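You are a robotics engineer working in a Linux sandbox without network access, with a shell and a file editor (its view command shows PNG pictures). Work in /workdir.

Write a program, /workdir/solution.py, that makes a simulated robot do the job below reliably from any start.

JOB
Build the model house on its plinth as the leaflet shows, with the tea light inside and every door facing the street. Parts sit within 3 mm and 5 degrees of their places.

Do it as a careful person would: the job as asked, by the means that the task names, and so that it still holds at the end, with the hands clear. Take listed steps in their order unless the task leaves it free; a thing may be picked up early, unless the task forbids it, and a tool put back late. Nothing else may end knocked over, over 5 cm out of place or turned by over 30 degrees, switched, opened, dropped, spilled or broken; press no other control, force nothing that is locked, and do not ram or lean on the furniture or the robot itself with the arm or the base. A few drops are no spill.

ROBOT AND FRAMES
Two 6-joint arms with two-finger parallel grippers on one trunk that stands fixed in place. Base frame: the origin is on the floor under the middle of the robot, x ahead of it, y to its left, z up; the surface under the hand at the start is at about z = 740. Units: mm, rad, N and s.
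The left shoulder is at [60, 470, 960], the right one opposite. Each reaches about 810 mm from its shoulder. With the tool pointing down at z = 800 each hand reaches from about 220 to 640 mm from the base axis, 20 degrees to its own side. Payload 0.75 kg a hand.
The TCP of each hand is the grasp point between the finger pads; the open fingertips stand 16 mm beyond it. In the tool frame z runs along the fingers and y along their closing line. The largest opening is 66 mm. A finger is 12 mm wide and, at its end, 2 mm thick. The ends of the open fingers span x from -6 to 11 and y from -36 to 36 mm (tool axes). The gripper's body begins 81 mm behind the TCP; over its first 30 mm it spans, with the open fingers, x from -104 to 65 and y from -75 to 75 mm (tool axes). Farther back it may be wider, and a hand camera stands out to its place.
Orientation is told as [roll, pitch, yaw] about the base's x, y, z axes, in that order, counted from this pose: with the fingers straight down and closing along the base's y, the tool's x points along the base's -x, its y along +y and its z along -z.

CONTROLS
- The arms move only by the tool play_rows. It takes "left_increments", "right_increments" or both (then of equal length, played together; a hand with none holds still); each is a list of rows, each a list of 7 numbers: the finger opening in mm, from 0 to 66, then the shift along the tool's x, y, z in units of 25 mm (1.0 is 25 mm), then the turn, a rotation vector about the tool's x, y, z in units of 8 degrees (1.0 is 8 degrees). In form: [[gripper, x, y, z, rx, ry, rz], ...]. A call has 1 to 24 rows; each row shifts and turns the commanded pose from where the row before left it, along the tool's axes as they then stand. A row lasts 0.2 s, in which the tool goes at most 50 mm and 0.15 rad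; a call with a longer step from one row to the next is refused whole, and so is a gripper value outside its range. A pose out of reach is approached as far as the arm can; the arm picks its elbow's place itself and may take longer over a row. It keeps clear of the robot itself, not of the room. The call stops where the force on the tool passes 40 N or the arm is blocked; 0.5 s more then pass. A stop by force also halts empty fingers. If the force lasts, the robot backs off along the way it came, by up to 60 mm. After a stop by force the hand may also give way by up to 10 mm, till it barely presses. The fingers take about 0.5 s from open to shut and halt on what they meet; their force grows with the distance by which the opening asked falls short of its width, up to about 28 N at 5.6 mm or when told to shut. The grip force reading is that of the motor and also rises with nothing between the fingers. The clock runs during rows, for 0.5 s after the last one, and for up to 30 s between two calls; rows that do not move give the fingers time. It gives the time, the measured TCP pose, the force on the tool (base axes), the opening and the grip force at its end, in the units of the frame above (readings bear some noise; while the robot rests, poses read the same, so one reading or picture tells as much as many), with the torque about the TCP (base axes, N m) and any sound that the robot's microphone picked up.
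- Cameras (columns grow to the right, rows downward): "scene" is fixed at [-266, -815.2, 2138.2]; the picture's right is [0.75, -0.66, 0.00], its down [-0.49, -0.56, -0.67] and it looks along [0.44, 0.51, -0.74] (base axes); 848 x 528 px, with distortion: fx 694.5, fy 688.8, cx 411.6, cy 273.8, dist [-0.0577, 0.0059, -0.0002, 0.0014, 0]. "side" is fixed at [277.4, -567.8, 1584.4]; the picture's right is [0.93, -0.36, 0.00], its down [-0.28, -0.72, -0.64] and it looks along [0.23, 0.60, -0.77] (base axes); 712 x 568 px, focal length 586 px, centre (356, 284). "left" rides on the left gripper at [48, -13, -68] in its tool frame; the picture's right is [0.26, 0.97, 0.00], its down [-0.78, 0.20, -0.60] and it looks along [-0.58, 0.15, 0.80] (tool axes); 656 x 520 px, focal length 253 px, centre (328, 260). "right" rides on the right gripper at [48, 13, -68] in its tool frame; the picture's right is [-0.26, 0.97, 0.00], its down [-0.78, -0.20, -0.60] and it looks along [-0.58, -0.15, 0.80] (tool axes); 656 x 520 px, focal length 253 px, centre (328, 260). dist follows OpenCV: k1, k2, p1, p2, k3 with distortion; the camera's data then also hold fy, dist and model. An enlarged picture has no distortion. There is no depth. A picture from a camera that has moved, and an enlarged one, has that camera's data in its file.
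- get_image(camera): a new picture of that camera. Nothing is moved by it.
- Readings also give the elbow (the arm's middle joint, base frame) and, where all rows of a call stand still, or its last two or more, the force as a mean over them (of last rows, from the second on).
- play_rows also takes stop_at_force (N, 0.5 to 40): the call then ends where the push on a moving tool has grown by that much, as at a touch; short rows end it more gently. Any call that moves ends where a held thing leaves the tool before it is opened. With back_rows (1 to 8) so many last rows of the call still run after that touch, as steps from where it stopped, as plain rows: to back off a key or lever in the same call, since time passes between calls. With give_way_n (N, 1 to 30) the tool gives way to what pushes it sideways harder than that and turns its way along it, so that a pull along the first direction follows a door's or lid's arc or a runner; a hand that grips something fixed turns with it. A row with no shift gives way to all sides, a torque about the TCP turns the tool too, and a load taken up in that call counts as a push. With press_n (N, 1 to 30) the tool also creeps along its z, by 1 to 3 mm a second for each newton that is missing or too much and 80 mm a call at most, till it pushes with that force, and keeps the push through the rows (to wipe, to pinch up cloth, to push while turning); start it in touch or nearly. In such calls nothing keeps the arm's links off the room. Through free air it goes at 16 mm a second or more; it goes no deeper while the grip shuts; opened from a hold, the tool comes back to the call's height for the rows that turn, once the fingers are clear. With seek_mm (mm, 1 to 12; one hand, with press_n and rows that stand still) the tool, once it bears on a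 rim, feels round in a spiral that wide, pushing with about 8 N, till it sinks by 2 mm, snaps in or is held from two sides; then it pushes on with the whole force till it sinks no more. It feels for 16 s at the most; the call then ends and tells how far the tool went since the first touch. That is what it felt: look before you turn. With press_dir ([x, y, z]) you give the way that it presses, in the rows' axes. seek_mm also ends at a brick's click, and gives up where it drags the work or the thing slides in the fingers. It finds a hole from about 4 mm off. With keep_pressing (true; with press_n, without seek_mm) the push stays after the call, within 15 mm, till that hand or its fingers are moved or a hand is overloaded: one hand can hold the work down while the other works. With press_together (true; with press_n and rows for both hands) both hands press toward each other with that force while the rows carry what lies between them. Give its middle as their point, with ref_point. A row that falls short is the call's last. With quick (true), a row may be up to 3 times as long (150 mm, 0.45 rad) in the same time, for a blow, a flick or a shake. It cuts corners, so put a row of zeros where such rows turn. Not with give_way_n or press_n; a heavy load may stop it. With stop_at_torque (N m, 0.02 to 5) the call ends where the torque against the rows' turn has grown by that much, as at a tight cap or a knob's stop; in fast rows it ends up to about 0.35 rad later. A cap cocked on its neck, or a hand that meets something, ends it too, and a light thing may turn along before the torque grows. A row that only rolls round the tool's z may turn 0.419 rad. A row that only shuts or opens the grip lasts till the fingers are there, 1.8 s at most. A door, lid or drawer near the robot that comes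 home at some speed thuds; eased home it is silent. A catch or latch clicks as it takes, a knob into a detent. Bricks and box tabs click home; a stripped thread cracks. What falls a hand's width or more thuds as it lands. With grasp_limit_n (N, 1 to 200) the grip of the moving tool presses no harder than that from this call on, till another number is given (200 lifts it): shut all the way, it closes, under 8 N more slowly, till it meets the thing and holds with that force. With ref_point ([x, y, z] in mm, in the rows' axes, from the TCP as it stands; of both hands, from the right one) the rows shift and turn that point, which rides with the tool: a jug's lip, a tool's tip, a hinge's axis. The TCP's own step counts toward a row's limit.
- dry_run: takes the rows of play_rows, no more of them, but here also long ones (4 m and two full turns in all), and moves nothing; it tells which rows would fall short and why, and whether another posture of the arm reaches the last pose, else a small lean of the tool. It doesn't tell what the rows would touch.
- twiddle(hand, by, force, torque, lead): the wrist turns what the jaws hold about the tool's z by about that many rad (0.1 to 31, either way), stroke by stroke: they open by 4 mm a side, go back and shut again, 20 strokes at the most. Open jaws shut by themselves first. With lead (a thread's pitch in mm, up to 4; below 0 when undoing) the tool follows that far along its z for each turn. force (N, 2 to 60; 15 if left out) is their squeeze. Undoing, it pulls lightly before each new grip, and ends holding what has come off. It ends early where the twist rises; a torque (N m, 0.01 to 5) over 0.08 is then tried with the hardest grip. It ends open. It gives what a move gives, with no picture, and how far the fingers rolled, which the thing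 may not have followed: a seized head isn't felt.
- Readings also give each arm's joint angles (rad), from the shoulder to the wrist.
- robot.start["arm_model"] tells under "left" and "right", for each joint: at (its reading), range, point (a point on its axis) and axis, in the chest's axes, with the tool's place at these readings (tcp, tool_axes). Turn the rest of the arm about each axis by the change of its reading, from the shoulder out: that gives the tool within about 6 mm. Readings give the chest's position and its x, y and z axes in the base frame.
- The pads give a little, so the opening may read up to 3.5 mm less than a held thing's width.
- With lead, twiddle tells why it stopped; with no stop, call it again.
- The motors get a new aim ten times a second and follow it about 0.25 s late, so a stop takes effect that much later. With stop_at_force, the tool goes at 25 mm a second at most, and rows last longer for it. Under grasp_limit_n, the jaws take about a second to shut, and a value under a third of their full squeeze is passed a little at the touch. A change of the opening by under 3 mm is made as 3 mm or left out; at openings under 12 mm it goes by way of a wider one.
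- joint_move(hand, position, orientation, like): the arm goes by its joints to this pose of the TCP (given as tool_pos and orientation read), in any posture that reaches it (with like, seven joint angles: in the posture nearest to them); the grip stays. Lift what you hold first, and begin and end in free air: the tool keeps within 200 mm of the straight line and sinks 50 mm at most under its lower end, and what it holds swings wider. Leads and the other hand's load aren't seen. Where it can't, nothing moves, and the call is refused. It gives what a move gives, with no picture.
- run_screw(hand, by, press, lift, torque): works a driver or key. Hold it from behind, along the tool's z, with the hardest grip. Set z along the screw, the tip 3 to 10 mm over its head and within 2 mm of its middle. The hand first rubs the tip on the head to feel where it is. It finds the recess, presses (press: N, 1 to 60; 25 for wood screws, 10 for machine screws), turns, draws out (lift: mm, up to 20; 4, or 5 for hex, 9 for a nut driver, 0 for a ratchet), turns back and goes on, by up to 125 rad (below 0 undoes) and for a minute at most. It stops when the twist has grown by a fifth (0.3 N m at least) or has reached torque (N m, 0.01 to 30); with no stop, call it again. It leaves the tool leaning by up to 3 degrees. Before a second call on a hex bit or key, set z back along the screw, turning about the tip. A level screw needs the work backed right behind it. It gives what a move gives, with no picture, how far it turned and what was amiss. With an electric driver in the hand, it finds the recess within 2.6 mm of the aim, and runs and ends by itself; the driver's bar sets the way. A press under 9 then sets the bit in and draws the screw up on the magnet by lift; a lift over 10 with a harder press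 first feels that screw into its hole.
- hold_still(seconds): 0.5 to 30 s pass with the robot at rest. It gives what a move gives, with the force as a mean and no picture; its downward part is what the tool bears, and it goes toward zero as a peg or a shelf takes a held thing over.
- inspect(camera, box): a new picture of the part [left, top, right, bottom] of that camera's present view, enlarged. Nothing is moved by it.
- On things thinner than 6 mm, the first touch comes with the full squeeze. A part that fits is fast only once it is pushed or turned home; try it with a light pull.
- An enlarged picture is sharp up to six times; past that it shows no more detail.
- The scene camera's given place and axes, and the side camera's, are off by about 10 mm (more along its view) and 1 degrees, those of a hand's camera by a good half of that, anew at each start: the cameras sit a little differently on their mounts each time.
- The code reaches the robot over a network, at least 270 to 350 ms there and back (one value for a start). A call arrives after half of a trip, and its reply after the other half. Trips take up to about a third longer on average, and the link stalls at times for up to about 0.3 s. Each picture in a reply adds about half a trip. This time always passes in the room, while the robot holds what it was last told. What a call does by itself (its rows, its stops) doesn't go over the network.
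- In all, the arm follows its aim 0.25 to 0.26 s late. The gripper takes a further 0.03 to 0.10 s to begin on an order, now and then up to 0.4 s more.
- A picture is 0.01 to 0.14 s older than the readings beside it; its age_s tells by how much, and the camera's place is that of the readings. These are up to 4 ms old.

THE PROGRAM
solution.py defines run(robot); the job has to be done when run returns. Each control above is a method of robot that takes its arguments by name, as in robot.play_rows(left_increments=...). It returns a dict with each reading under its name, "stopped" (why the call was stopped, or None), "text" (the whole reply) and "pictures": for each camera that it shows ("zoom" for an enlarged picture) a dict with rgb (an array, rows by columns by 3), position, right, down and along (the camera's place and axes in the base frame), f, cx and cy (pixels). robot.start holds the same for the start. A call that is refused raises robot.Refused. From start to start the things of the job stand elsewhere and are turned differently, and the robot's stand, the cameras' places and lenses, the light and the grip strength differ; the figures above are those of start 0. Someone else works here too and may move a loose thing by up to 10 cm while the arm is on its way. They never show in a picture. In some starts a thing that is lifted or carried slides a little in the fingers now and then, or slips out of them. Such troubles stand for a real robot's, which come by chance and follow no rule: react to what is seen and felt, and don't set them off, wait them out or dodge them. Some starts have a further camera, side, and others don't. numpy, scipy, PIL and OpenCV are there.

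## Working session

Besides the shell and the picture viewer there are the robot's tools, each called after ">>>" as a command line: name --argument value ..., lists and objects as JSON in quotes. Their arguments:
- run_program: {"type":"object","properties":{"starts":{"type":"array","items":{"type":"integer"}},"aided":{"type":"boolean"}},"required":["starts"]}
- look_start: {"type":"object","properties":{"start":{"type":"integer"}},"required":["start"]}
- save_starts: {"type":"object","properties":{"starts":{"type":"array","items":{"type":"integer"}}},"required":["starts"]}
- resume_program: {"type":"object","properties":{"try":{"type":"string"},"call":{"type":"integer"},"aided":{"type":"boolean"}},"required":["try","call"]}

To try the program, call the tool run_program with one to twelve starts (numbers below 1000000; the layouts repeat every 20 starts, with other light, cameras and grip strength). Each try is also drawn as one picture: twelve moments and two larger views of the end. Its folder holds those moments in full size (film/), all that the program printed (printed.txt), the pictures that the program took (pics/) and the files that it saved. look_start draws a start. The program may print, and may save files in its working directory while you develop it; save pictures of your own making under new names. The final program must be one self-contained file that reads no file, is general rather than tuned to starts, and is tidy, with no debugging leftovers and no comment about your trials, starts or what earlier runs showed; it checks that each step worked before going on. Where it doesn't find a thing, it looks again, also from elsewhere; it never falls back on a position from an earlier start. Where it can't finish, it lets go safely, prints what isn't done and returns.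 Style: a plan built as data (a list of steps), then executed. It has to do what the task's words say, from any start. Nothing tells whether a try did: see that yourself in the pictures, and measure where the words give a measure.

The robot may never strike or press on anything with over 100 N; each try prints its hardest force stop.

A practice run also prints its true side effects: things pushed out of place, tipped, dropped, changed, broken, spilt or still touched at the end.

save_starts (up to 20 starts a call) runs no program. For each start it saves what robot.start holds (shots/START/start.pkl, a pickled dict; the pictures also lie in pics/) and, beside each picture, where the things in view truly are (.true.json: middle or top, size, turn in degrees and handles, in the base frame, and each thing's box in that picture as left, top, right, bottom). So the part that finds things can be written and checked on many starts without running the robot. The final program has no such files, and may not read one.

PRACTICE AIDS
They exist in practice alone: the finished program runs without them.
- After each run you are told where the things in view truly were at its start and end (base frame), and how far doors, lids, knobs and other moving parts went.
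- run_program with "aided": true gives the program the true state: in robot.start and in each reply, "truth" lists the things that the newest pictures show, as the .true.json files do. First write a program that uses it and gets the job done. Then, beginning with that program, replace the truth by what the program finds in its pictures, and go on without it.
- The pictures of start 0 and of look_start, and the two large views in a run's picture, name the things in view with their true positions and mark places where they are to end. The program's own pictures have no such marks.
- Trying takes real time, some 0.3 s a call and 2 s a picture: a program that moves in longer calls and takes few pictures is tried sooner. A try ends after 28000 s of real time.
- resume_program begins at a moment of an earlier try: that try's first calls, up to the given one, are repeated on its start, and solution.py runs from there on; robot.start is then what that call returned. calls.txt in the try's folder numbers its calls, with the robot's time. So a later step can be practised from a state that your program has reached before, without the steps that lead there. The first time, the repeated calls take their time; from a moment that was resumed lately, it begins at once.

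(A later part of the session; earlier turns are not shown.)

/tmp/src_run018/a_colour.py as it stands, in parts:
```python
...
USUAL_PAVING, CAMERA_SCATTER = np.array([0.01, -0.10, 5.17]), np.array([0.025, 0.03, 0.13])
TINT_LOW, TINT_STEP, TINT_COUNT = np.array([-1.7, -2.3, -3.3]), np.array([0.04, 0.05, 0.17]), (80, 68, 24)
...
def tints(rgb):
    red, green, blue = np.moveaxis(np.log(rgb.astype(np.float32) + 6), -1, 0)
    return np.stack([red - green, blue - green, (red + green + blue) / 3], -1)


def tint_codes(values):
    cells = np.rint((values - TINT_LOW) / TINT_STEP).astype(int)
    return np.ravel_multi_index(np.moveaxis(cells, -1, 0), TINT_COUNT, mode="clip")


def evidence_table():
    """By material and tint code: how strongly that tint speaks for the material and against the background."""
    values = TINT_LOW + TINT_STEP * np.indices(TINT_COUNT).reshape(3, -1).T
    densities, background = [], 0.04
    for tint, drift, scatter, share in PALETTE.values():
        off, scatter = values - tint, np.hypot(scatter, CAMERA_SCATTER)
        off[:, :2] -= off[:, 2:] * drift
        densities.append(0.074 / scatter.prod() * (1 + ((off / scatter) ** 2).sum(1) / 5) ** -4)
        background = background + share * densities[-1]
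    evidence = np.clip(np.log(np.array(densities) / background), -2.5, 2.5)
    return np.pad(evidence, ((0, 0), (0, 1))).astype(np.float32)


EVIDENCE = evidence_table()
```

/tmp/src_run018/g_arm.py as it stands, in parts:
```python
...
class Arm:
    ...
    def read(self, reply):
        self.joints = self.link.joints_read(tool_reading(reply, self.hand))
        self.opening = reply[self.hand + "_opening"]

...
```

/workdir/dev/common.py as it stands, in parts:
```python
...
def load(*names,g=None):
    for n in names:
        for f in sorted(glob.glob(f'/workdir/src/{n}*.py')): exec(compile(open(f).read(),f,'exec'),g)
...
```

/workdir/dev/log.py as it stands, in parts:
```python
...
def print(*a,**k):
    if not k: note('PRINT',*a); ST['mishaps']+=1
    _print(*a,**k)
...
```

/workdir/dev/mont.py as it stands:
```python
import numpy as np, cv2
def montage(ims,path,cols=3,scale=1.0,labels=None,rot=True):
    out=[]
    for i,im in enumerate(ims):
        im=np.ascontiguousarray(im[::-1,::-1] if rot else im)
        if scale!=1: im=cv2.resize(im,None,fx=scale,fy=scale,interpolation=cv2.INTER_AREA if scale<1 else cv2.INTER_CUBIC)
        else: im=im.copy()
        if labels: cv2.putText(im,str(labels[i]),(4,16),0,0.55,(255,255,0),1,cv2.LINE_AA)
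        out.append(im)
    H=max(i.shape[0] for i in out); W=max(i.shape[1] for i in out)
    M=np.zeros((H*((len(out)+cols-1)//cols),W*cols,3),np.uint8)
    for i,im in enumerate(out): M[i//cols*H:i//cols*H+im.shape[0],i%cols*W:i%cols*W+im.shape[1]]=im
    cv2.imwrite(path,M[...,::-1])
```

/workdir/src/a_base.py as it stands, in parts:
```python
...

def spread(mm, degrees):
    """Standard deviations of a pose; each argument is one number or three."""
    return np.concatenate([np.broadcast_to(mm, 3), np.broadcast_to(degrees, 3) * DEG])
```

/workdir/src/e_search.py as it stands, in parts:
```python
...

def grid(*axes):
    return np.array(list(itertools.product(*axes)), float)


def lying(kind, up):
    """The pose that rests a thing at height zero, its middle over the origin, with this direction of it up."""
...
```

```bash
cd /workdir && python3 - <<'E'
import cv2,numpy as np,pickle
np.set_printoptions(precision=2,suppress=True,linewidth=200)
rows=[]
for s in 105,200,202,214,220:
    st=pickle.load(open(f'shots/{s}/start.pkl','rb'))
    print(s,st['right_joint angles'],st['right_elbow'],st['chest position'],np.array(st['pictures']['scene']['position']),np.array(st['pictures']['side']['position']))
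    ims=[st['pictures'][c]['rgb'] for c in('scene','side','right')]
    rows.append(np.hstack([cv2.resize(i,(int(i.shape[1]*340/i.shape[0]),340)) for i in ims]))
w=max(r.shape[1] for r in rows)
cv2.imwrite('/tmp/m.png',np.vstack([np.pad(r,((0,0),(0,w-r.shape[1]),(0,0))) for r in rows])[...,::-1])
print(st['arm_model']['right'])
E
```

```text
105 [-1.019, 0.026, 0.0, 1.398, -0.003, 1.737, -1.031] [95.0, -528.0, 1258.0] [0.1, 0.0, 960.2] [ 245.2  439.9 1767. ] [ 176.8 -803.  1768.4]
200 [-0.628, -0.258, 0.0, 2.122, 0.003, 1.293, -0.635] [44.9, -459.0, 1264.9] [-0.2, 0.1, 960.0] [  74.9 -605.  1701.2] [-235.3 -962.5 2282.9]
202 [-0.67, -0.274, 0.0, 1.651, -0.002, 1.78, -0.67] [40.9, -455.0, 1265.0] [-0.0, -0.0, 960.0] [ 157.6  400.6 1760.7] [ 116.1 -616.9 1761.7]
214 [-0.684, -0.279, 0.0, 2.053, 0.002, 1.386, -0.689] [39.9, -454.1, 1265.1] [0.1, 0.1, 960.0] [ -72.  -760.  1982.5] [ 226.3  453.7 1709.6]
220 [-0.635, -0.293, 0.0, 1.836, 0.0, 1.616, -0.634] [35.9, -452.2, 1264.0] [-0.1, 0.1, 960.0] [  98.5  297.1 1740.1] [ 236.9 -658.  1741.3]
{'at': [-0.63582, -0.29339, 0.0, 1.83609, -0.00035, 1.61635, -0.63408], 'range': [[-3.05433, 3.05433], [-1.81514, 1.22173], [0.0, 0.0], [0.03491, 3.10669], [-3.05433, 3.05433], [-1.8326, 2.19911], [-3.05433, 3.05433]], 'point': [[60.0, -470.0, -48.1], [60.0, -470.0, 0.0], [60.0, -470.0, 0.0], [36.0, -452.3, 304.4], [196.9, -571.0, 310.0], [277.3, -630.4, 312.8], [275.8, -629.3, 208.1]], 'axis': [[0.0, 0.0, 1.0], [0.5938, 0.8046, 0.0], [0.0, 0.0, 0.0], [0.5938, 0.8046, 0.0], [0.8043, -0.5936, 0.0281], [0.5938, 0.8046, -0.0004], [-0.0143, 0.0101, -0.9998]], 'slides': [False, False, False, False, False, False, False], 'tcp': [274.5, -628.4, 113.1], 'tool_axes': [[-0.9999, 0.0025, 0.0135], [0.0027, 0.9999, 0.0101], [-0.0135, 0.0101, -0.9999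]]}
```

View /tmp/m.png

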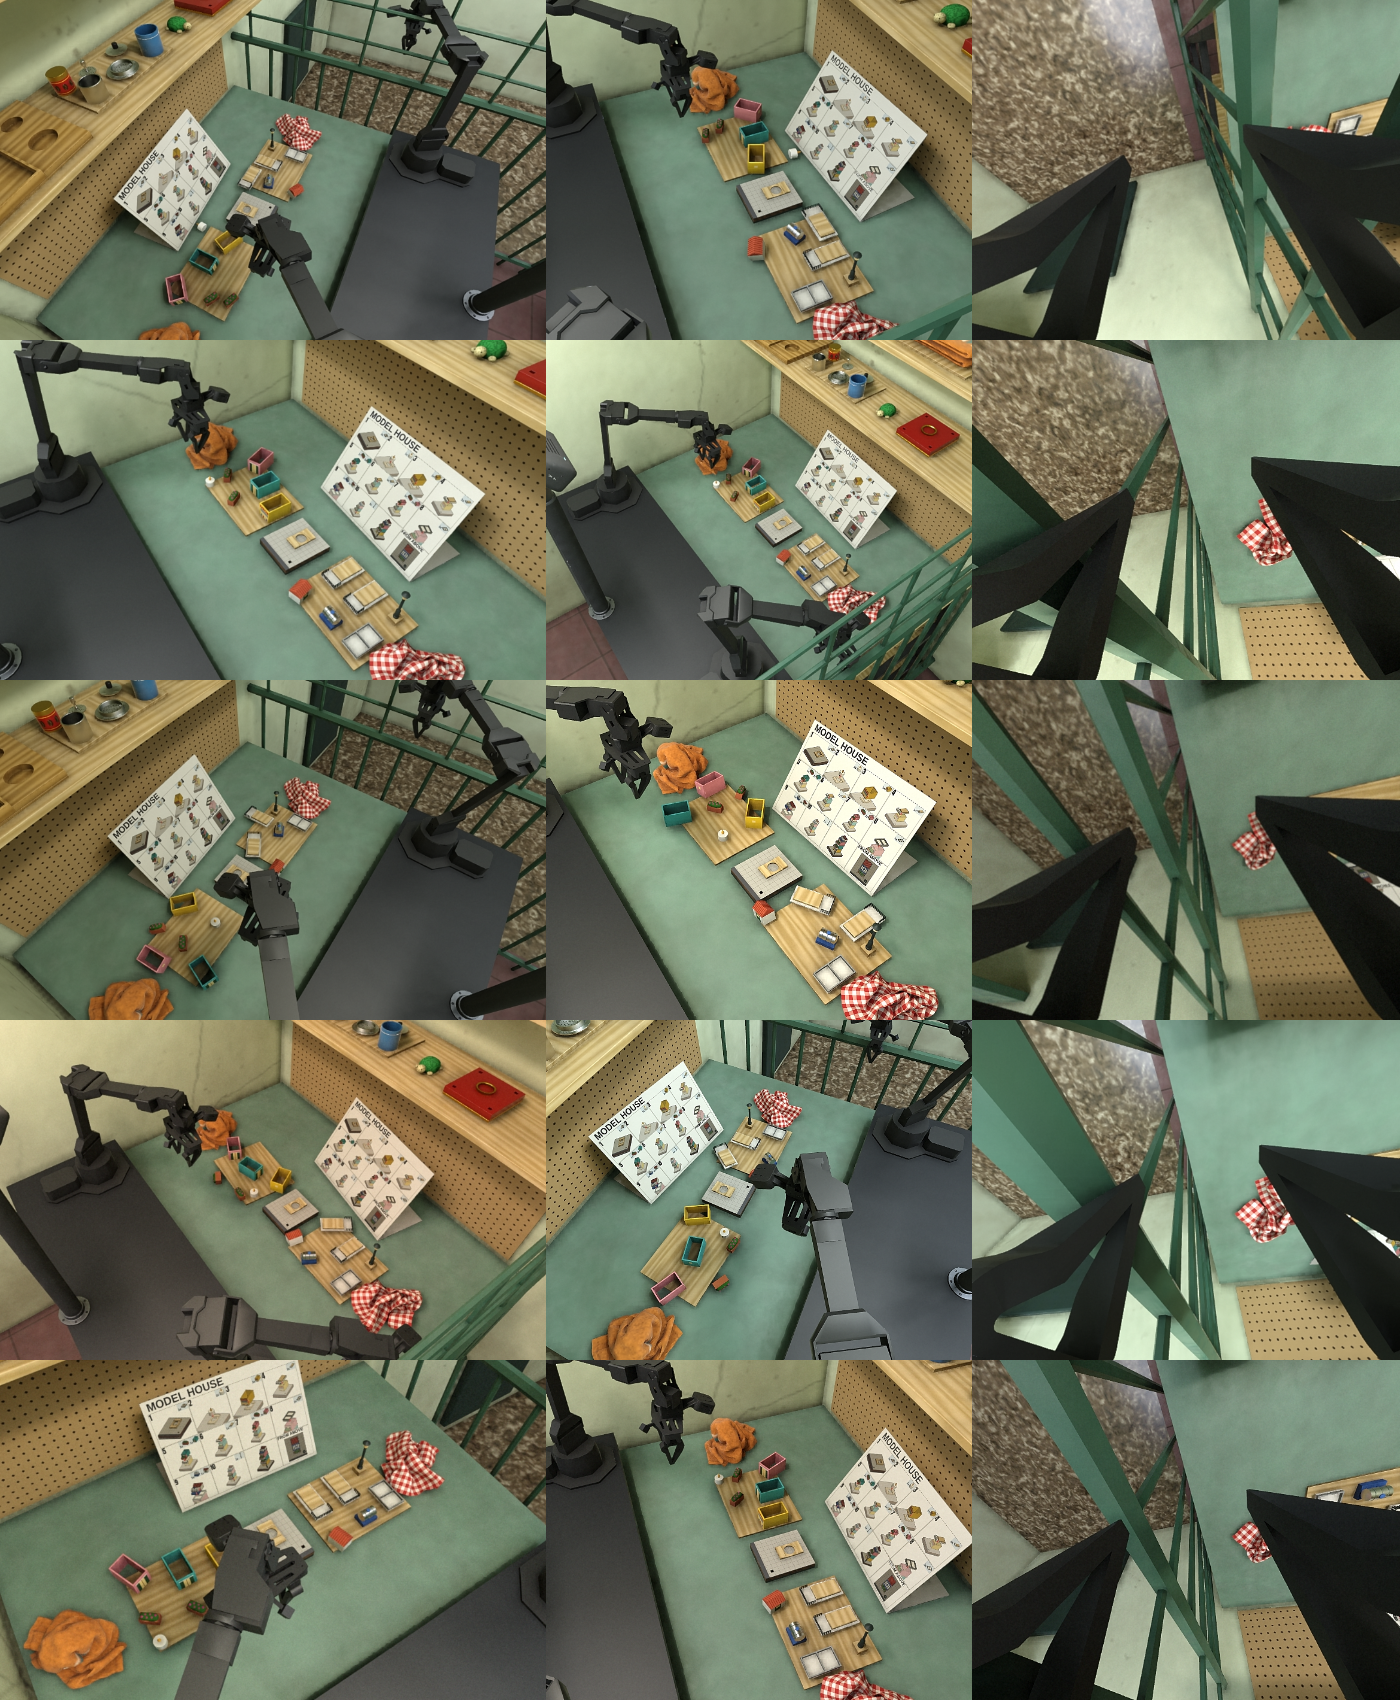

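```bash
cd /workdir && python3 - <<'E'
import cv2,numpy as np,pickle
st=pickle.load(open('shots/105/start.pkl','rb'))
im=st['pictures']['scene']['rgb']; print(im.shape,{k:v for k,v in st['pictures']['scene'].items() if k!='rgb'})
c=im[0:300,330:848]
cv2.imwrite('/tmp/m.png',cv2.resize(c,None,fx=3,fy=3,interpolation=cv2.INTER_CUBIC)[...,::-1])
# contact sheet of other starts whose fixed cameras look toward -y
import glob
L=[]
for d in sorted(glob.glob('shots/*/start.pkl')):
    s=pickle.load(open(d,'rb'))
    for c in 'scene','side':
        p=s['pictures'][c]
        if p['along'][1]<-0.3: L.append((round(float(p['along'][2]),2),d.split('/')[1],c,np.round(p['position']).tolist(),np.round(p['along'],2).tolist()))
for l in sorted(L,reverse=True)[:14]: print(l)
E
```

```text
(528, 848, 3) {'position': array([ 245.2,  439.9, 1767. ]), 'right': array([-0.9077, -0.4196,  0.    ]), 'down': array([-0.3433,  0.7427, -0.575 ]), 'along': array([ 0.2413, -0.5219, -0.8182]), 'f': 482.0, 'cx': 411.6, 'cy': 273.8, 'fy': 478.1, 'dist': array([-0.0577,  0.0059, -0.0002,  0.0014,  0.    ]), 'model': 'radial', 'age_s': 0.029}
(-0.71, '227', 'scene', [-36.0, 381.0, 1482.0], [0.56, -0.43, -0.71])
(-0.74, '226', 'scene', [84.0, 481.0, 1545.0], [0.47, -0.48, -0.74])
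(-0.8, '204', 'side', [717.0, 503.0, 1542.0], [-0.29, -0.52, -0.8])
(-0.82, '208', 'side', [256.0, 469.0, 1570.0], [0.25, -0.52, -0.82])
(-0.82, '105', 'scene', [245.0, 440.0, 1767.0], [0.24, -0.52, -0.82])
(-0.83, '225', 'scene', [117.0, 349.0, 1630.0], [0.42, -0.37, -0.83])
(-0.83, '222', 'side', [229.0, 493.0, 1608.0], [0.35, -0.43, -0.83])
(-0.83, '217', 'side', [161.0, 450.0, 1608.0], [0.35, -0.44, -0.83])
(-0.83, '104', 'side', [194.0, 391.0, 1600.0], [0.32, -0.46, -0.83])
(-0.84, '228', 'scene', [351.0, 488.0, 1580.0], [0.14, -0.53, -0.84])
(-0.84, '202', 'scene', [158.0, 401.0, 1761.0], [0.3, -0.46, -0.84])
(-0.85, '233', 'scene', [359.0, 492.0, 1602.0], [0.15, -0.5, -0.85])
(-0.85, '229', 'scene', [292.0, 506.0, 1611.0], [0.21, -0.48, -0.85])
(-0.85, '214', 'side', [226.0, 454.0, 1710.0], [0.22, -0.47, -0.85])
```

View /tmp/m.png

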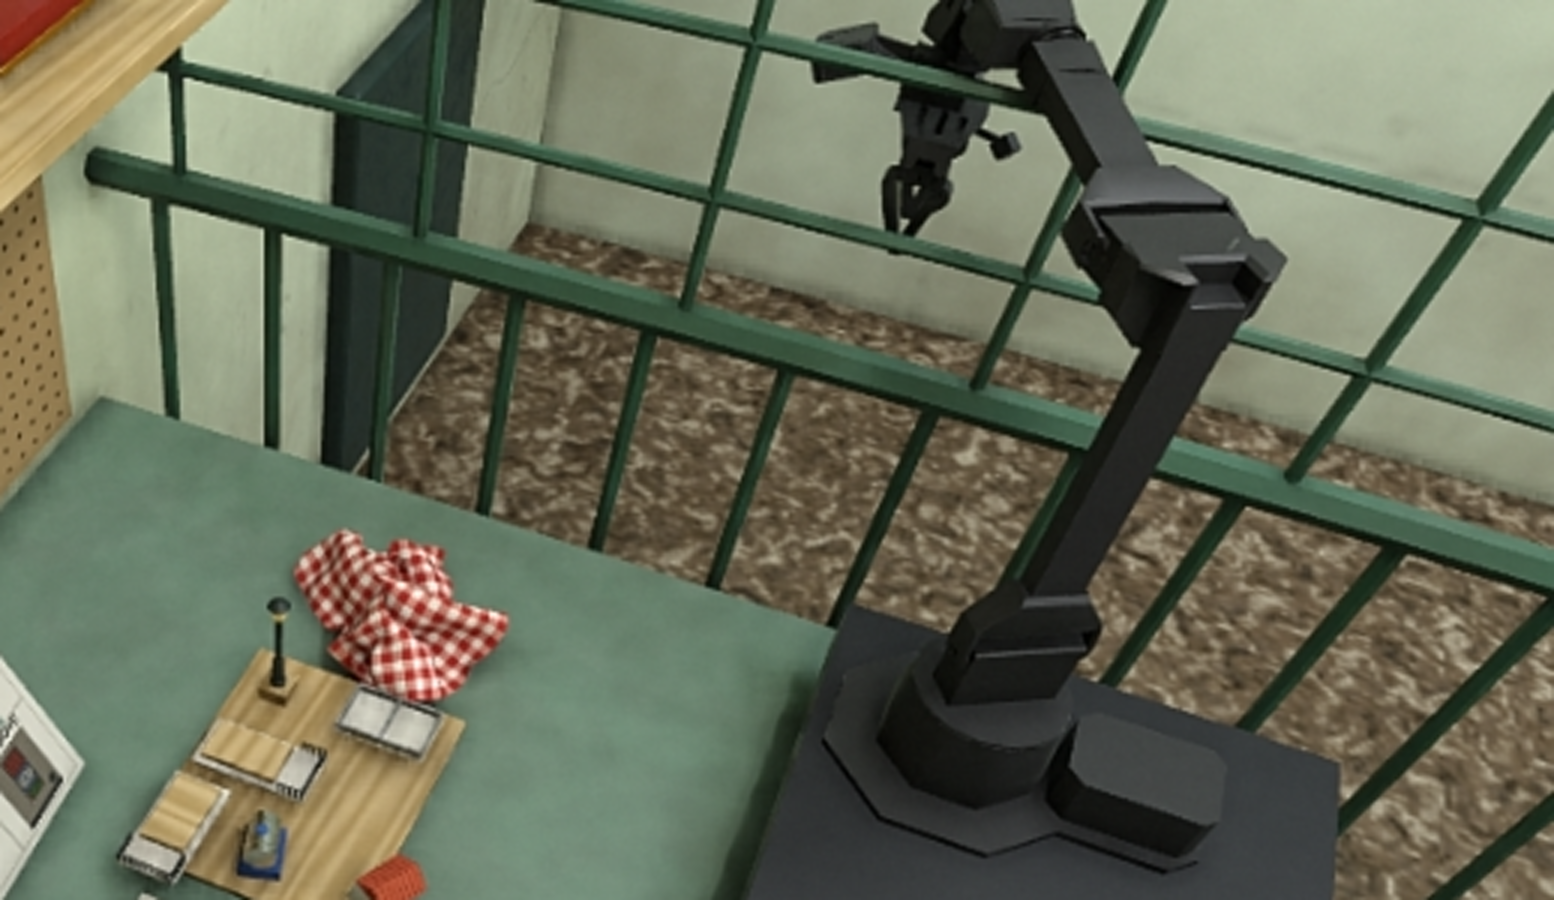

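```bash
cd /workdir && python3 - <<'E'
import cv2,numpy as np
fs=['005_right','010_zoom','035_left','040_left','044_left','047_left','050_left','052_left','056_left']
ims=[cv2.resize(cv2.imread(f'runs/018_start110/pics/{f}.png'),(492,390)) for f in fs]
cv2.imwrite('/tmp/m.png',np.vstack([np.hstack(ims[i:i+3]) for i in (0,3,6)]))
E
cat runs/018_start110/pics/035_left.json; cat dev/common.py
```

```text
{"position": [377.9, 50.5, 1086.1], "right": [-0.5411, -0.8352, -0.0981], "down": [-0.8209, 0.5499, -0.1536], "along": [0.1823, -0.0027, -0.9833], "f": 253.4, "cx": 328.0, "cy": 260.0, "age_s": 0.031}import os
import sys,glob,pickle,json,time
sys.path.insert(0,'/workdir/dev')
def load(*names,g=None):
    for n in names:
        for f in sorted(glob.glob(f'/workdir/src/{n}*.py')): exec(compile(open(f).read(),f,'exec'),g)
from mont import montage
import numpy as np, cv2
np.set_printoptions(precision=2,suppress=True,linewidth=200)
def campose(pic):
    U,_,V=np.linalg.svd(np.column_stack([pic['right'],pic['down'],pic['along']])); T=np.eye(4); T[:3,:3]=U@V; T[:3,3]=pic['position']; return T
def draw(view,outs,k=1):
    im=cv2.resize(view.rgb,None,fx=k,fy=k,interpolation=cv2.INTER_CUBIC) if k!=1 else view.rgb.copy()
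    for o in outs:
        if o.view is not view: continue
        sup=getattr(o,'support',np.ones(len(o.index)))
        for u,s in zip(o.place(),sup):
            u=(u+0.5)*k-0.5
            cv2.circle(im,(int(round(u[0]*16)),int(round(u[1]*16))),18,(0,255,0) if s>0.5 else (255,0,255),-1,cv2.LINE_AA,4)
    return im
```

View /tmp/m.png

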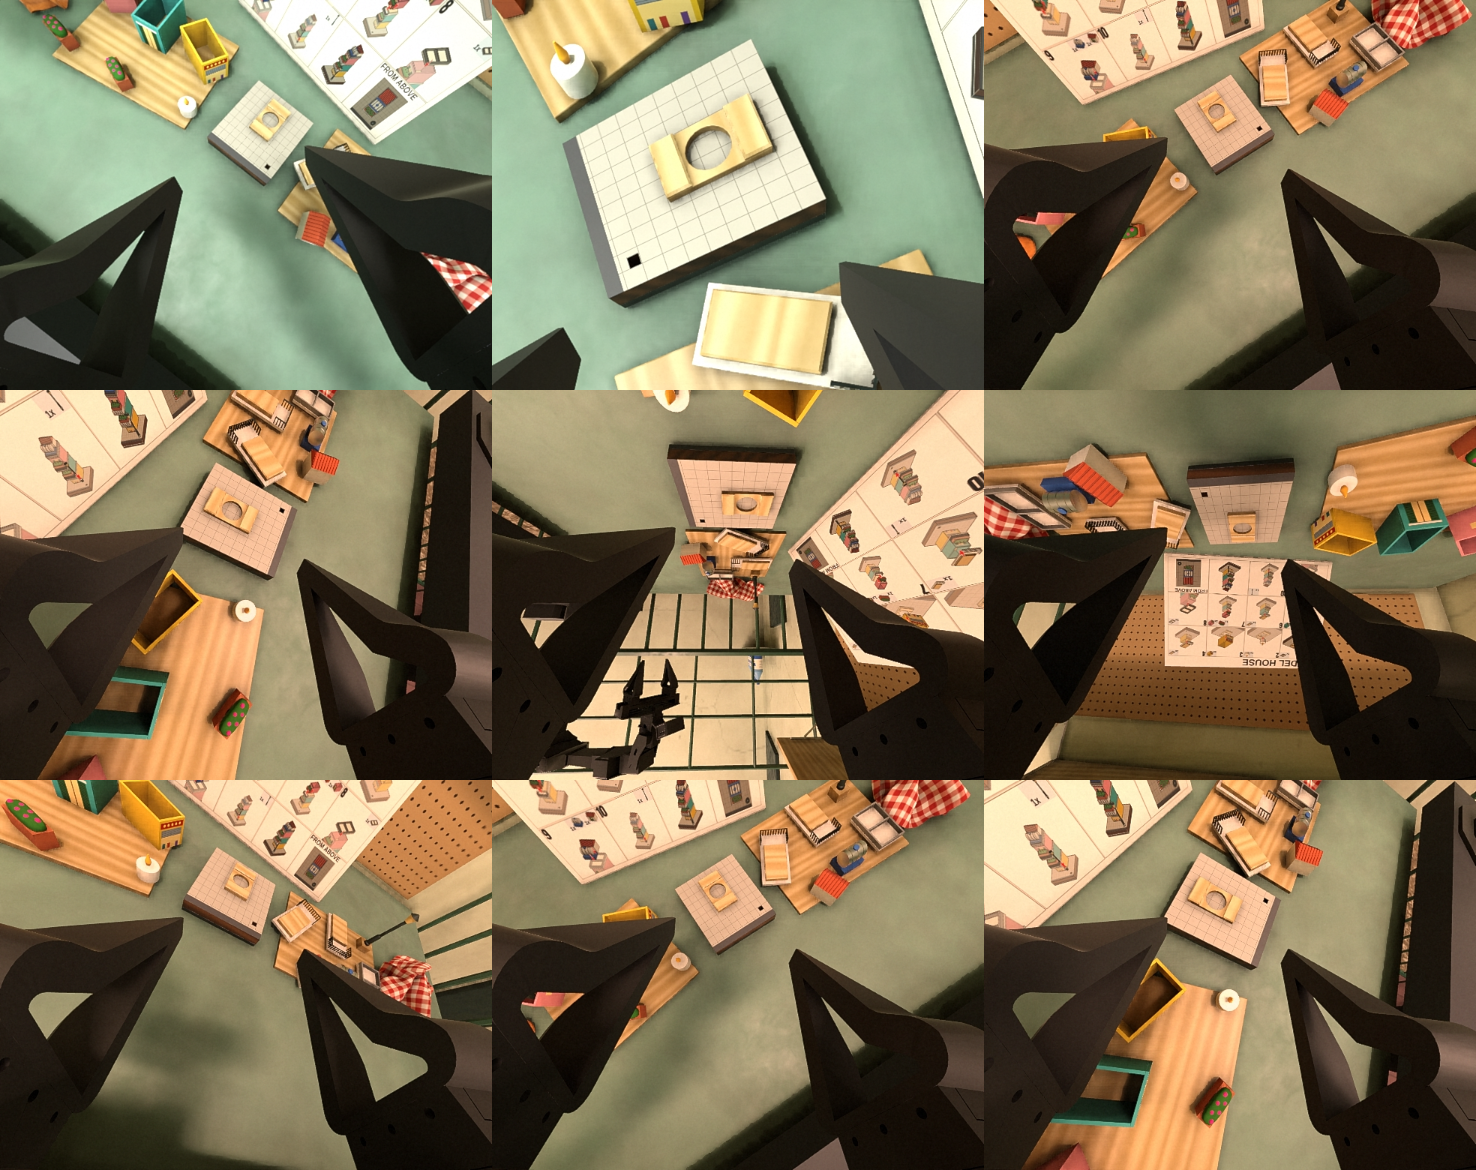

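```bash
cd /workdir && python3 - <<'E'
def sub(p,a,b):
    s=open(p).read(); assert s.count(a)==1,(p,a); open(p,'w').write(s.replace(a,b))
sub('src/a_colour.py','''def evidence_table():
    """By material and tint code: how strongly that tint speaks for the material and against the background."""
''','''def tint_tables():
    """By tint code: how usual it is in the background, and how strongly it speaks for each material instead."""
''')
sub('src/a_colour.py','''    return np.pad(evidence, ((0, 0), (0, 1))).astype(np.float32)


EVIDENCE = evidence_table()
''','''    return np.log(background), np.pad(evidence, ((0, 0), (0, 1))).astype(np.float32)


USUALNESS, EVIDENCE = tint_tables()


def likely_paving(rgb):
    """The tint that the paving would have in a picture which mostly shows the table and the boards."""
    values = tints(cv2.resize(rgb, (64, 50), interpolation=cv2.INTER_AREA)).reshape(-1, 3)
    guesses = USUAL_PAVING + TINT_STEP * grid(range(-10, 11), range(-10, 11), range(-5, 4))
    return max(guesses, key=lambda guess: USUALNESS[tint_codes(values - guess)].sum())
''')
sub('src/e_search.py','''def grid(*axes):
    return np.array(list(itertools.product(*axes)), float)


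''','')
sub('src/a_base.py','''def spread(mm, degrees):''','''def grid(*axes):
    return np.array(list(itertools.product(*axes)), float)


def spread(mm, degrees):''')
E
cat > dev/q2.py <<'E'
from lab import *
for d in sorted(glob.glob('runs/01[3457]_*')):
    if not os.path.exists(d+'/log.pkl'): continue
    first={}; pav={}
    with open(d+'/log.pkl','rb') as f:
        for k in range(16):
            x=pickle.load(f); first.setdefault(x['hand'],x['pic']['rgb']); pav[x['hand']]=x['paving']
    print(d[5:],*[f"{h[0]} true {pav[h]-USUAL_PAVING} err {likely_paving(first[h])-pav[h]}" for h in first],flush=True)
for f in '005_right','035_left','040_left','044_left','047_left','050_left':
    t=time.time(); print(f,likely_paving(cv2.imread(f'runs/018_start110/pics/{f}.png')[...,::-1])-USUAL_PAVING,time.time()-t)
E
python3 dev/q2.py
```

```text
013_start0 r true [ 0.    0.02 -0.03] err [-0.   -0.02 -0.14] l true [-0.01  0.02 -0.  ] err [ 0.01 -0.02 -0.17]
013_start10 r true [ 0.    0.01 -0.11] err [-0.   -0.01 -0.06] l true [ 0.02 -0.05 -0.03] err [-0.02  0.   -0.14]
013_start11 r true [ 0.01  0.01 -0.07] err [-0.01 -0.01 -0.1 ] l true [-0.01  0.03  0.05] err [ 0.01  0.02 -0.05]
013_start13 r true [ 0.02  0.   -0.06] err [-0.02 -0.   -0.11] l true [-0.01  0.01  0.12] err [ 0.01 -0.01 -0.12]
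013_start15 r true [ 0.01 -0.    0.02] err [-0.01  0.   -0.02] l true [ 0.03 -0.01 -0.08] err [0.01 0.01 0.08]
013_start3 r true [ 0.01 -0.02  0.07] err [-0.01  0.02  0.1 ] l true [ 0.02 -0.02 -0.  ] err [ 0.02 -0.03 -0.17]
013_start7 r true [ 0.02 -0.02 -0.12] err [-0.02  0.02  0.12] l true [-0.    0.   -0.02] err [ 0.   -0.    0.02]
013_start8 r true [ 0.   -0.    0.18] err [-0.    0.   -0.01] l true [ 0.03 -0.   -0.06] err [ 0.01  0.   -0.11]
014_start1 r true [ 0.01 -0.    0.01] err [-0.01  0.   -0.01] l true [-0.01  0.02  0.02] err [ 0.01 -0.02 -0.19]
014_start12 r true [0.01 0.   0.26] err [-0.01 -0.   -0.09] l true [0.01 0.   0.09] err [-0.01 -0.   -0.09]
014_start14 r true [0.   0.01 0.04] err [-0.   -0.01 -0.04] l true [0.02 0.   0.05] err [ 0.02 -0.   -0.05]
014_start2 r true [-0.03  0.03  0.06] err [-0.01  0.02 -0.06] l true [ 0.01 -0.01 -0.02] err [-0.01  0.01  0.02]
014_start4 r true [0.   0.01 0.11] err [-0.   -0.01 -0.11] l true [-0.02  0.01  0.01] err [ 0.02 -0.01 -0.01]
014_start5 r true [-0.04  0.03  0.15] err [-0.    0.02  0.02] l true [-0.02  0.02  0.08] err [ 0.02 -0.02 -0.08]
014_start6 r true [ 0.01 -0.01 -0.03] err [-0.01  0.01  0.03] l true [ 0.02 -0.04 -0.07] err [ 0.02 -0.01 -0.1 ]
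014_start9 r true [ 0.05 -0.04 -0.01] err [-0.01 -0.01  0.01] l true [-0.02  0.01  0.12] err [ 0.02 -0.01 -0.12]
015_start15 r true [ 0.01 -0.    0.03] err [-0.01  0.   -0.03] l true [ 0.02 -0.01 -0.1 ] err [0.02 0.01 0.1 ]
015_start16 r true [ 0.01 -0.01  0.05] err [-0.01  0.01 -0.05] l true [ 0.02 -0.03 -0.01] err [ 0.02 -0.02  0.01]
015_start17 r true [ 0.01 -0.01 -0.2 ] err [-0.01  0.01 -0.14] l true [-0.03  0.02 -0.01] err [-0.01 -0.02 -0.16]
015_start18 r true [ 0.02 -0.02 -0.06] err [-0.02  0.02 -0.11] l true [ 0.   -0.   -0.01] err [-0.    0.    0.01]
015_start19 r true [ 0.02 -0.01  0.03] err [ 0.02  0.01 -0.03] l true [ 0.01 -0.    0.19] err [-0.01  0.   -0.02]
015_start3 r true [ 0.01 -0.02  0.07] err [-0.01  0.02  0.1 ] l true [ 0.02 -0.02 -0.  ] err [ 0.02 -0.03 -0.17]
015_start5 r true [-0.04  0.03  0.18] err [-0.    0.02 -0.01] l true [-0.02  0.02  0.08] err [ 0.02 -0.02 -0.08]
015_start6 r true [ 0.01 -0.01 -0.03] err [-0.01  0.01  0.03] l true [ 0.02 -0.04 -0.07] err [ 0.02 -0.01 -0.1 ]
017_start20 r true [-0.02  0.01 -0.08] err [ 0.02 -0.01 -0.09] l true [-0.02  0.01  0.01] err [ 0.02 -0.01 -0.01]
017_start27 r true [ 0.01  0.   -0.12] err [-0.01 -0.   -0.05] l true [-0.05  0.03 -0.1 ] err [ 0.01 -0.03 -0.07]
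017_start30 r true [-0.02 -0.02 -0.06] err [-0.02 -0.03 -0.11] l true [ 0.02 -0.01 -0.05] err [-0.02  0.01 -0.12]
017_start31 r true [0.01 0.01 0.  ] err [-0.01 -0.01 -0.17] l true [ 0.02 -0.   -0.04] err [0.02 0.   0.04]
017_start33 r true [-0.   -0.    0.02] err [0.   0.   0.15] l true [-0.02 -0.01  0.03] err [ 0.02  0.01 -0.03]
017_start38 r true [ 0.02 -0.01  0.03] err [ 0.02  0.01 -0.03] l true [ 0.05 -0.02  0.09] err [-0.01 -0.03 -0.09]
005_right [0.   0.   0.17] 0.33130955696105957
035_left [ 0.24 -0.15  0.  ] 0.33028483390808105
040_left [ 0.24 -0.1   0.  ] 0.3413569927215576
044_left [ 0.28 -0.1   0.17] 0.33507680892944336
047_left [ 0.24 -0.15 -0.17] 0.3393118381500244
050_left [ 0.24 -0.15 -0.17] 0.34670019149780273
```

>>> save_starts --starts '[5000,5001,5002,5003,5004,5005,5006,5007,5008,5009,5010,5011,5012,5013,5014,5015,5016,5017,5018,5019]'

```text
shots/5000: start.pkl, pics/000_scene.true.json, pics/000_right.true.json, pics/000_left.true.json, pics/000_side.true.json
shots/5001: start.pkl, pics/000_scene.true.json, pics/000_right.true.json, pics/000_left.true.json, pics/000_side.true.json
shots/5002: start.pkl, pics/000_scene.true.json, pics/000_right.true.json, pics/000_left.true.json, pics/000_side.true.json
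shots/5003: start.pkl, pics/000_scene.true.json, pics/000_right.true.json, pics/000_left.true.json, pics/000_side.true.json
shots/5004: start.pkl, pics/000_scene.true.json, pics/000_right.true.json, pics/000_left.true.json, pics/000_side.true.json
shots/5005: start.pkl, pics/000_scene.true.json, pics/000_right.true.json, pics/000_left.true.json, pics/000_side.true.json
shots/5006: start.pkl, pics/000_scene.true.json, pics/000_right.true.json, pics/000_left.true.json, pics/000_side.true.json
shots/5007: start.pkl, pics/000_scene.true.json, pics/000_right.true.json, pics/000_left.true.json, pics/000_side.true.json
shots/5008: start.pkl, pics/000_scene.true.json, pics/000_right.true.json, pics/000_left.true.json, pics/000_side.true.json
shots/5009: start.pkl, pics/000_scene.true.json, pics/000_right.true.json, pics/000_left.true.json, pics/000_side.true.json
shots/5010: start.pkl, pics/000_scene.true.json, pics/000_right.true.json, pics/000_left.true.json, pics/000_side.true.json
shots/5011: start.pkl, pics/000_scene.true.json, pics/000_right.true.json, pics/000_left.true.json, pics/000_side.true.json
shots/5012: start.pkl, pics/000_scene.true.json, pics/000_right.true.json, pics/000_left.true.json, pics/000_side.true.json
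shots/5013: start.pkl, pics/000_scene.true.json, pics/000_right.true.json, pics/000_left.true.json, pics/000_side.true.json
shots/5014: start.pkl, pics/000_scene.true.json, pics/000_right.true.json, pics/000_left.true.json, pics/000_side.true.json
shots/5015: start.pkl, pics/000_scene.true.json, pics/000_right.true.json, pics/000_left.true.json, pics/000_side.true.json
shots/5016: start.pkl, pics/000_scene.true.json, pics/000_right.true.json, pics/000_left.true.json, pics/000_side.true.json
shots/5017: start.pkl, pics/000_scene.true.json, pics/000_right.true.json, pics/000_left.true.json, pics/000_side.true.json
shots/5018: start.pkl, pics/000_scene.true.json, pics/000_right.true.json, pics/000_left.true.json, pics/000_side.true.json
shots/5019: start.pkl, pics/000_scene.true.json, pics/000_right.true.json, pics/000_left.true.json, pics/000_side.true.json
```

>>> save_starts --starts '[70020,70021,70022,70023,70024,70025,70026,70027,70028,70029,70030,70031,70032,70033,70034,70035,70036,70037,70038,70039]'

```text
shots/70020: start.pkl, pics/000_scene.true.json, pics/000_right.true.json, pics/000_left.true.json, pics/000_side.true.json
shots/70021: start.pkl, pics/000_scene.true.json, pics/000_right.true.json, pics/000_left.true.json, pics/000_side.true.json
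shots/70022: start.pkl, pics/000_scene.true.json, pics/000_right.true.json, pics/000_left.true.json, pics/000_side.true.json
shots/70023: start.pkl, pics/000_scene.true.json, pics/000_right.true.json, pics/000_left.true.json, pics/000_side.true.json
shots/70024: start.pkl, pics/000_scene.true.json, pics/000_right.true.json, pics/000_left.true.json, pics/000_side.true.json
shots/70025: start.pkl, pics/000_scene.true.json, pics/000_right.true.json, pics/000_left.true.json, pics/000_side.true.json
shots/70026: start.pkl, pics/000_scene.true.json, pics/000_right.true.json, pics/000_left.true.json, pics/000_side.true.json
shots/70027: start.pkl, pics/000_scene.true.json, pics/000_right.true.json, pics/000_left.true.json, pics/000_side.true.json
shots/70028: start.pkl, pics/000_scene.true.json, pics/000_right.true.json, pics/000_left.true.json, pics/000_side.true.json
shots/70029: start.pkl, pics/000_scene.true.json, pics/000_right.true.json, pics/000_left.true.json, pics/000_side.true.json
shots/70030: start.pkl, pics/000_scene.true.json, pics/000_right.true.json, pics/000_left.true.json, pics/000_side.true.json
shots/70031: start.pkl, pics/000_scene.true.json, pics/000_right.true.json, pics/000_left.true.json, pics/000_side.true.json
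shots/70032: start.pkl, pics/000_scene.true.json, pics/000_right.true.json, pics/000_left.true.json, pics/000_side.true.json
shots/70033: start.pkl, pics/000_scene.true.json, pics/000_right.true.json, pics/000_left.true.json, pics/000_side.true.json
shots/70034: start.pkl, pics/000_scene.true.json, pics/000_right.true.json, pics/000_left.true.json, pics/000_side.true.json
shots/70035: start.pkl, pics/000_scene.true.json, pics/000_right.true.json, pics/000_left.true.json, pics/000_side.true.json
shots/70036: start.pkl, pics/000_scene.true.json, pics/000_right.true.json, pics/000_left.true.json, pics/000_side.true.json
shots/70037: start.pkl, pics/000_scene.true.json, pics/000_right.true.json, pics/000_left.true.json, pics/000_side.true.json
shots/70038: start.pkl, pics/000_scene.true.json, pics/000_right.true.json, pics/000_left.true.json, pics/000_side.true.json
shots/70039: start.pkl, pics/000_scene.true.json, pics/000_right.true.json, pics/000_left.true.json, pics/000_side.true.json
```

>>> save_starts --starts '[900040,900041,900042,900043,900044,900045,900046,900047,900048,900049,900050,900051,900052,900053,900054,900055,900056,900057,900058,900059]'

```text
shots/900040: start.pkl, pics/000_scene.true.json, pics/000_right.true.json, pics/000_left.true.json, pics/000_side.true.json
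shots/900041: start.pkl, pics/000_scene.true.json, pics/000_right.true.json, pics/000_left.true.json, pics/000_side.true.json
shots/900042: start.pkl, pics/000_scene.true.json, pics/000_right.true.json, pics/000_left.true.json, pics/000_side.true.json
shots/900043: start.pkl, pics/000_scene.true.json, pics/000_right.true.json, pics/000_left.true.json, pics/000_side.true.json
shots/900044: start.pkl, pics/000_scene.true.json, pics/000_right.true.json, pics/000_left.true.json, pics/000_side.true.json
shots/900045: start.pkl, pics/000_scene.true.json, pics/000_right.true.json, pics/000_left.true.json, pics/000_side.true.json
shots/900046: start.pkl, pics/000_scene.true.json, pics/000_right.true.json, pics/000_left.true.json, pics/000_side.true.json
shots/900047: start.pkl, pics/000_scene.true.json, pics/000_right.true.json, pics/000_left.true.json, pics/000_side.true.json
shots/900048: start.pkl, pics/000_scene.true.json, pics/000_right.true.json, pics/000_left.true.json, pics/000_side.true.json
shots/900049: start.pkl, pics/000_scene.true.json, pics/000_right.true.json, pics/000_left.true.json, pics/000_side.true.json
shots/900050: start.pkl, pics/000_scene.true.json, pics/000_right.true.json, pics/000_left.true.json, pics/000_side.true.json
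shots/900051: start.pkl, pics/000_scene.true.json, pics/000_right.true.json, pics/000_left.true.json, pics/000_side.true.json
shots/900052: start.pkl, pics/000_scene.true.json, pics/000_right.true.json, pics/000_left.true.json, pics/000_side.true.json
shots/900053: start.pkl, pics/000_scene.true.json, pics/000_right.true.json, pics/000_left.true.json, pics/000_side.true.json
shots/900054: start.pkl, pics/000_scene.true.json, pics/000_right.true.json, pics/000_left.true.json, pics/000_side.true.json
shots/900055: start.pkl, pics/000_scene.true.json, pics/000_right.true.json, pics/000_left.true.json, pics/000_side.true.json
shots/900056: start.pkl, pics/000_scene.true.json, pics/000_right.true.json, pics/000_left.true.json, pics/000_side.true.json
shots/900057: start.pkl, pics/000_scene.true.json, pics/000_right.true.json, pics/000_left.true.json, pics/000_side.true.json
shots/900058: start.pkl, pics/000_scene.true.json, pics/000_right.true.json, pics/000_left.true.json, pics/000_side.true.json
shots/900059: start.pkl, pics/000_scene.true.json, pics/000_right.true.json, pics/000_left.true.json, pics/000_side.true.json
```

```bash
cd /workdir && cat > dev/q3.py <<'E'
from lab import *
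rows=[]
for s in sorted(int(d.split('/')[-1]) for d in glob.glob('/workdir/shots/*') if d.split('/')[-1].isdigit()):
    st=pickle.load(open(f'/workdir/shots/{s}/start.pkl','rb'))
    for h in 'left','right':
        p=st['pictures'][h]; rgb=p['rgb']; g=cv2.cvtColor(rgb,cv2.COLOR_RGB2GRAY).astype(np.float32)
        lap=np.abs(cv2.Laplacian(g,cv2.CV_32F)); bright=g>70
        noise=np.median(lap[bright]); G=lambda k:np.percentile(np.hypot(*np.gradient(cv2.GaussianBlur(g,(0,0),k))),99.5)
        pos=np.array(st[h+'_tool_pos'])
        rows.append((s,h,*(likely_paving(rgb)-USUAL_PAVING),noise,G(0.5)/G(2.5),(rgb.max(2)>250).mean(),p['f'],*pos))
pickle.dump(rows,open('/tmp/q3.pkl','wb'))
A=np.array([r[2:] for r in rows]); print(len(rows)//2,'starts'); print(np.percentile(A,[0,2,10,50,90,98,100],axis=0))
for r in rows:
    if abs(r[2])>0.09 or abs(r[3])>0.11 or abs(r[4])>0.4 or abs(r[10])>330 or r[7]>0.2: print(r[0],r[1],np.array(r[2:]))
E
python3 dev/q3.py
```

```text
123 starts
[[  -0.12   -0.15   -0.34    2.      2.05    0.    253.4   248.3  -777.4   956.5 ]
 [  -0.04   -0.05   -0.34    2.      2.16    0.    253.4   262.02 -628.55  957.39]
 [   0.     -0.05   -0.17    2.      2.34    0.    253.4   268.35 -144.5   987.  ]
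 [   0.      0.      0.      3.      2.94    0.    253.4   327.05   19.9  1032.6 ]
 [   0.04    0.      0.      5.      3.64    0.03  253.4   377.05  205.4  1077.7 ]
 [   0.08    0.05    0.17    6.      4.08    0.06  253.4   406.92  239.93 1086.02]
 [   0.24    0.1     0.34    6.      4.46    0.28  253.4   450.1   317.9  1133.3 ]]
105 right [   0.04    0.      0.      4.      2.52    0.    253.4   248.3  -777.4  1102.3 ]
110 left [  0.24  -0.15   0.     4.     3.12   0.07 253.4  328.3  129.1  990.9 ]
200 right [   0.     0.     0.     5.     2.9    0.   253.4  274.7 -625.3  979.1]
202 right [   0.04   -0.05   -0.17    5.      2.17    0.    253.4   269.3  -636.5  1122.6 ]
214 right [  -0.04    0.      0.      2.      2.73    0.    253.4   265.4  -637.6  1004.9 ]
220 right [   0.      0.     -0.17    5.      3.28    0.    253.4   274.4  -628.5  1073.1 ]
225 right [   0.04    0.      0.34    2.      2.72    0.28  253.4   265.4  -114.7  1078.1 ]
227 left [   0.16   -0.1     0.      2.      2.38    0.01  253.4   441.6   317.9  1008.2 ]
70031 right [  -0.12    0.1     0.      3.      2.91    0.    253.4   392.6  -139.4   957.3 ]
900040 right [   0.      0.      0.      3.      2.58    0.    253.4   275.4  -629.   1133.3 ]
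900042 right [   0.      0.     -0.34    2.      2.44    0.    253.4   269.5  -636.8  1127.3 ]
900053 right [   0.12   -0.05    0.      4.      4.      0.01  253.4   336.5  -104.7  1041.4 ]
```

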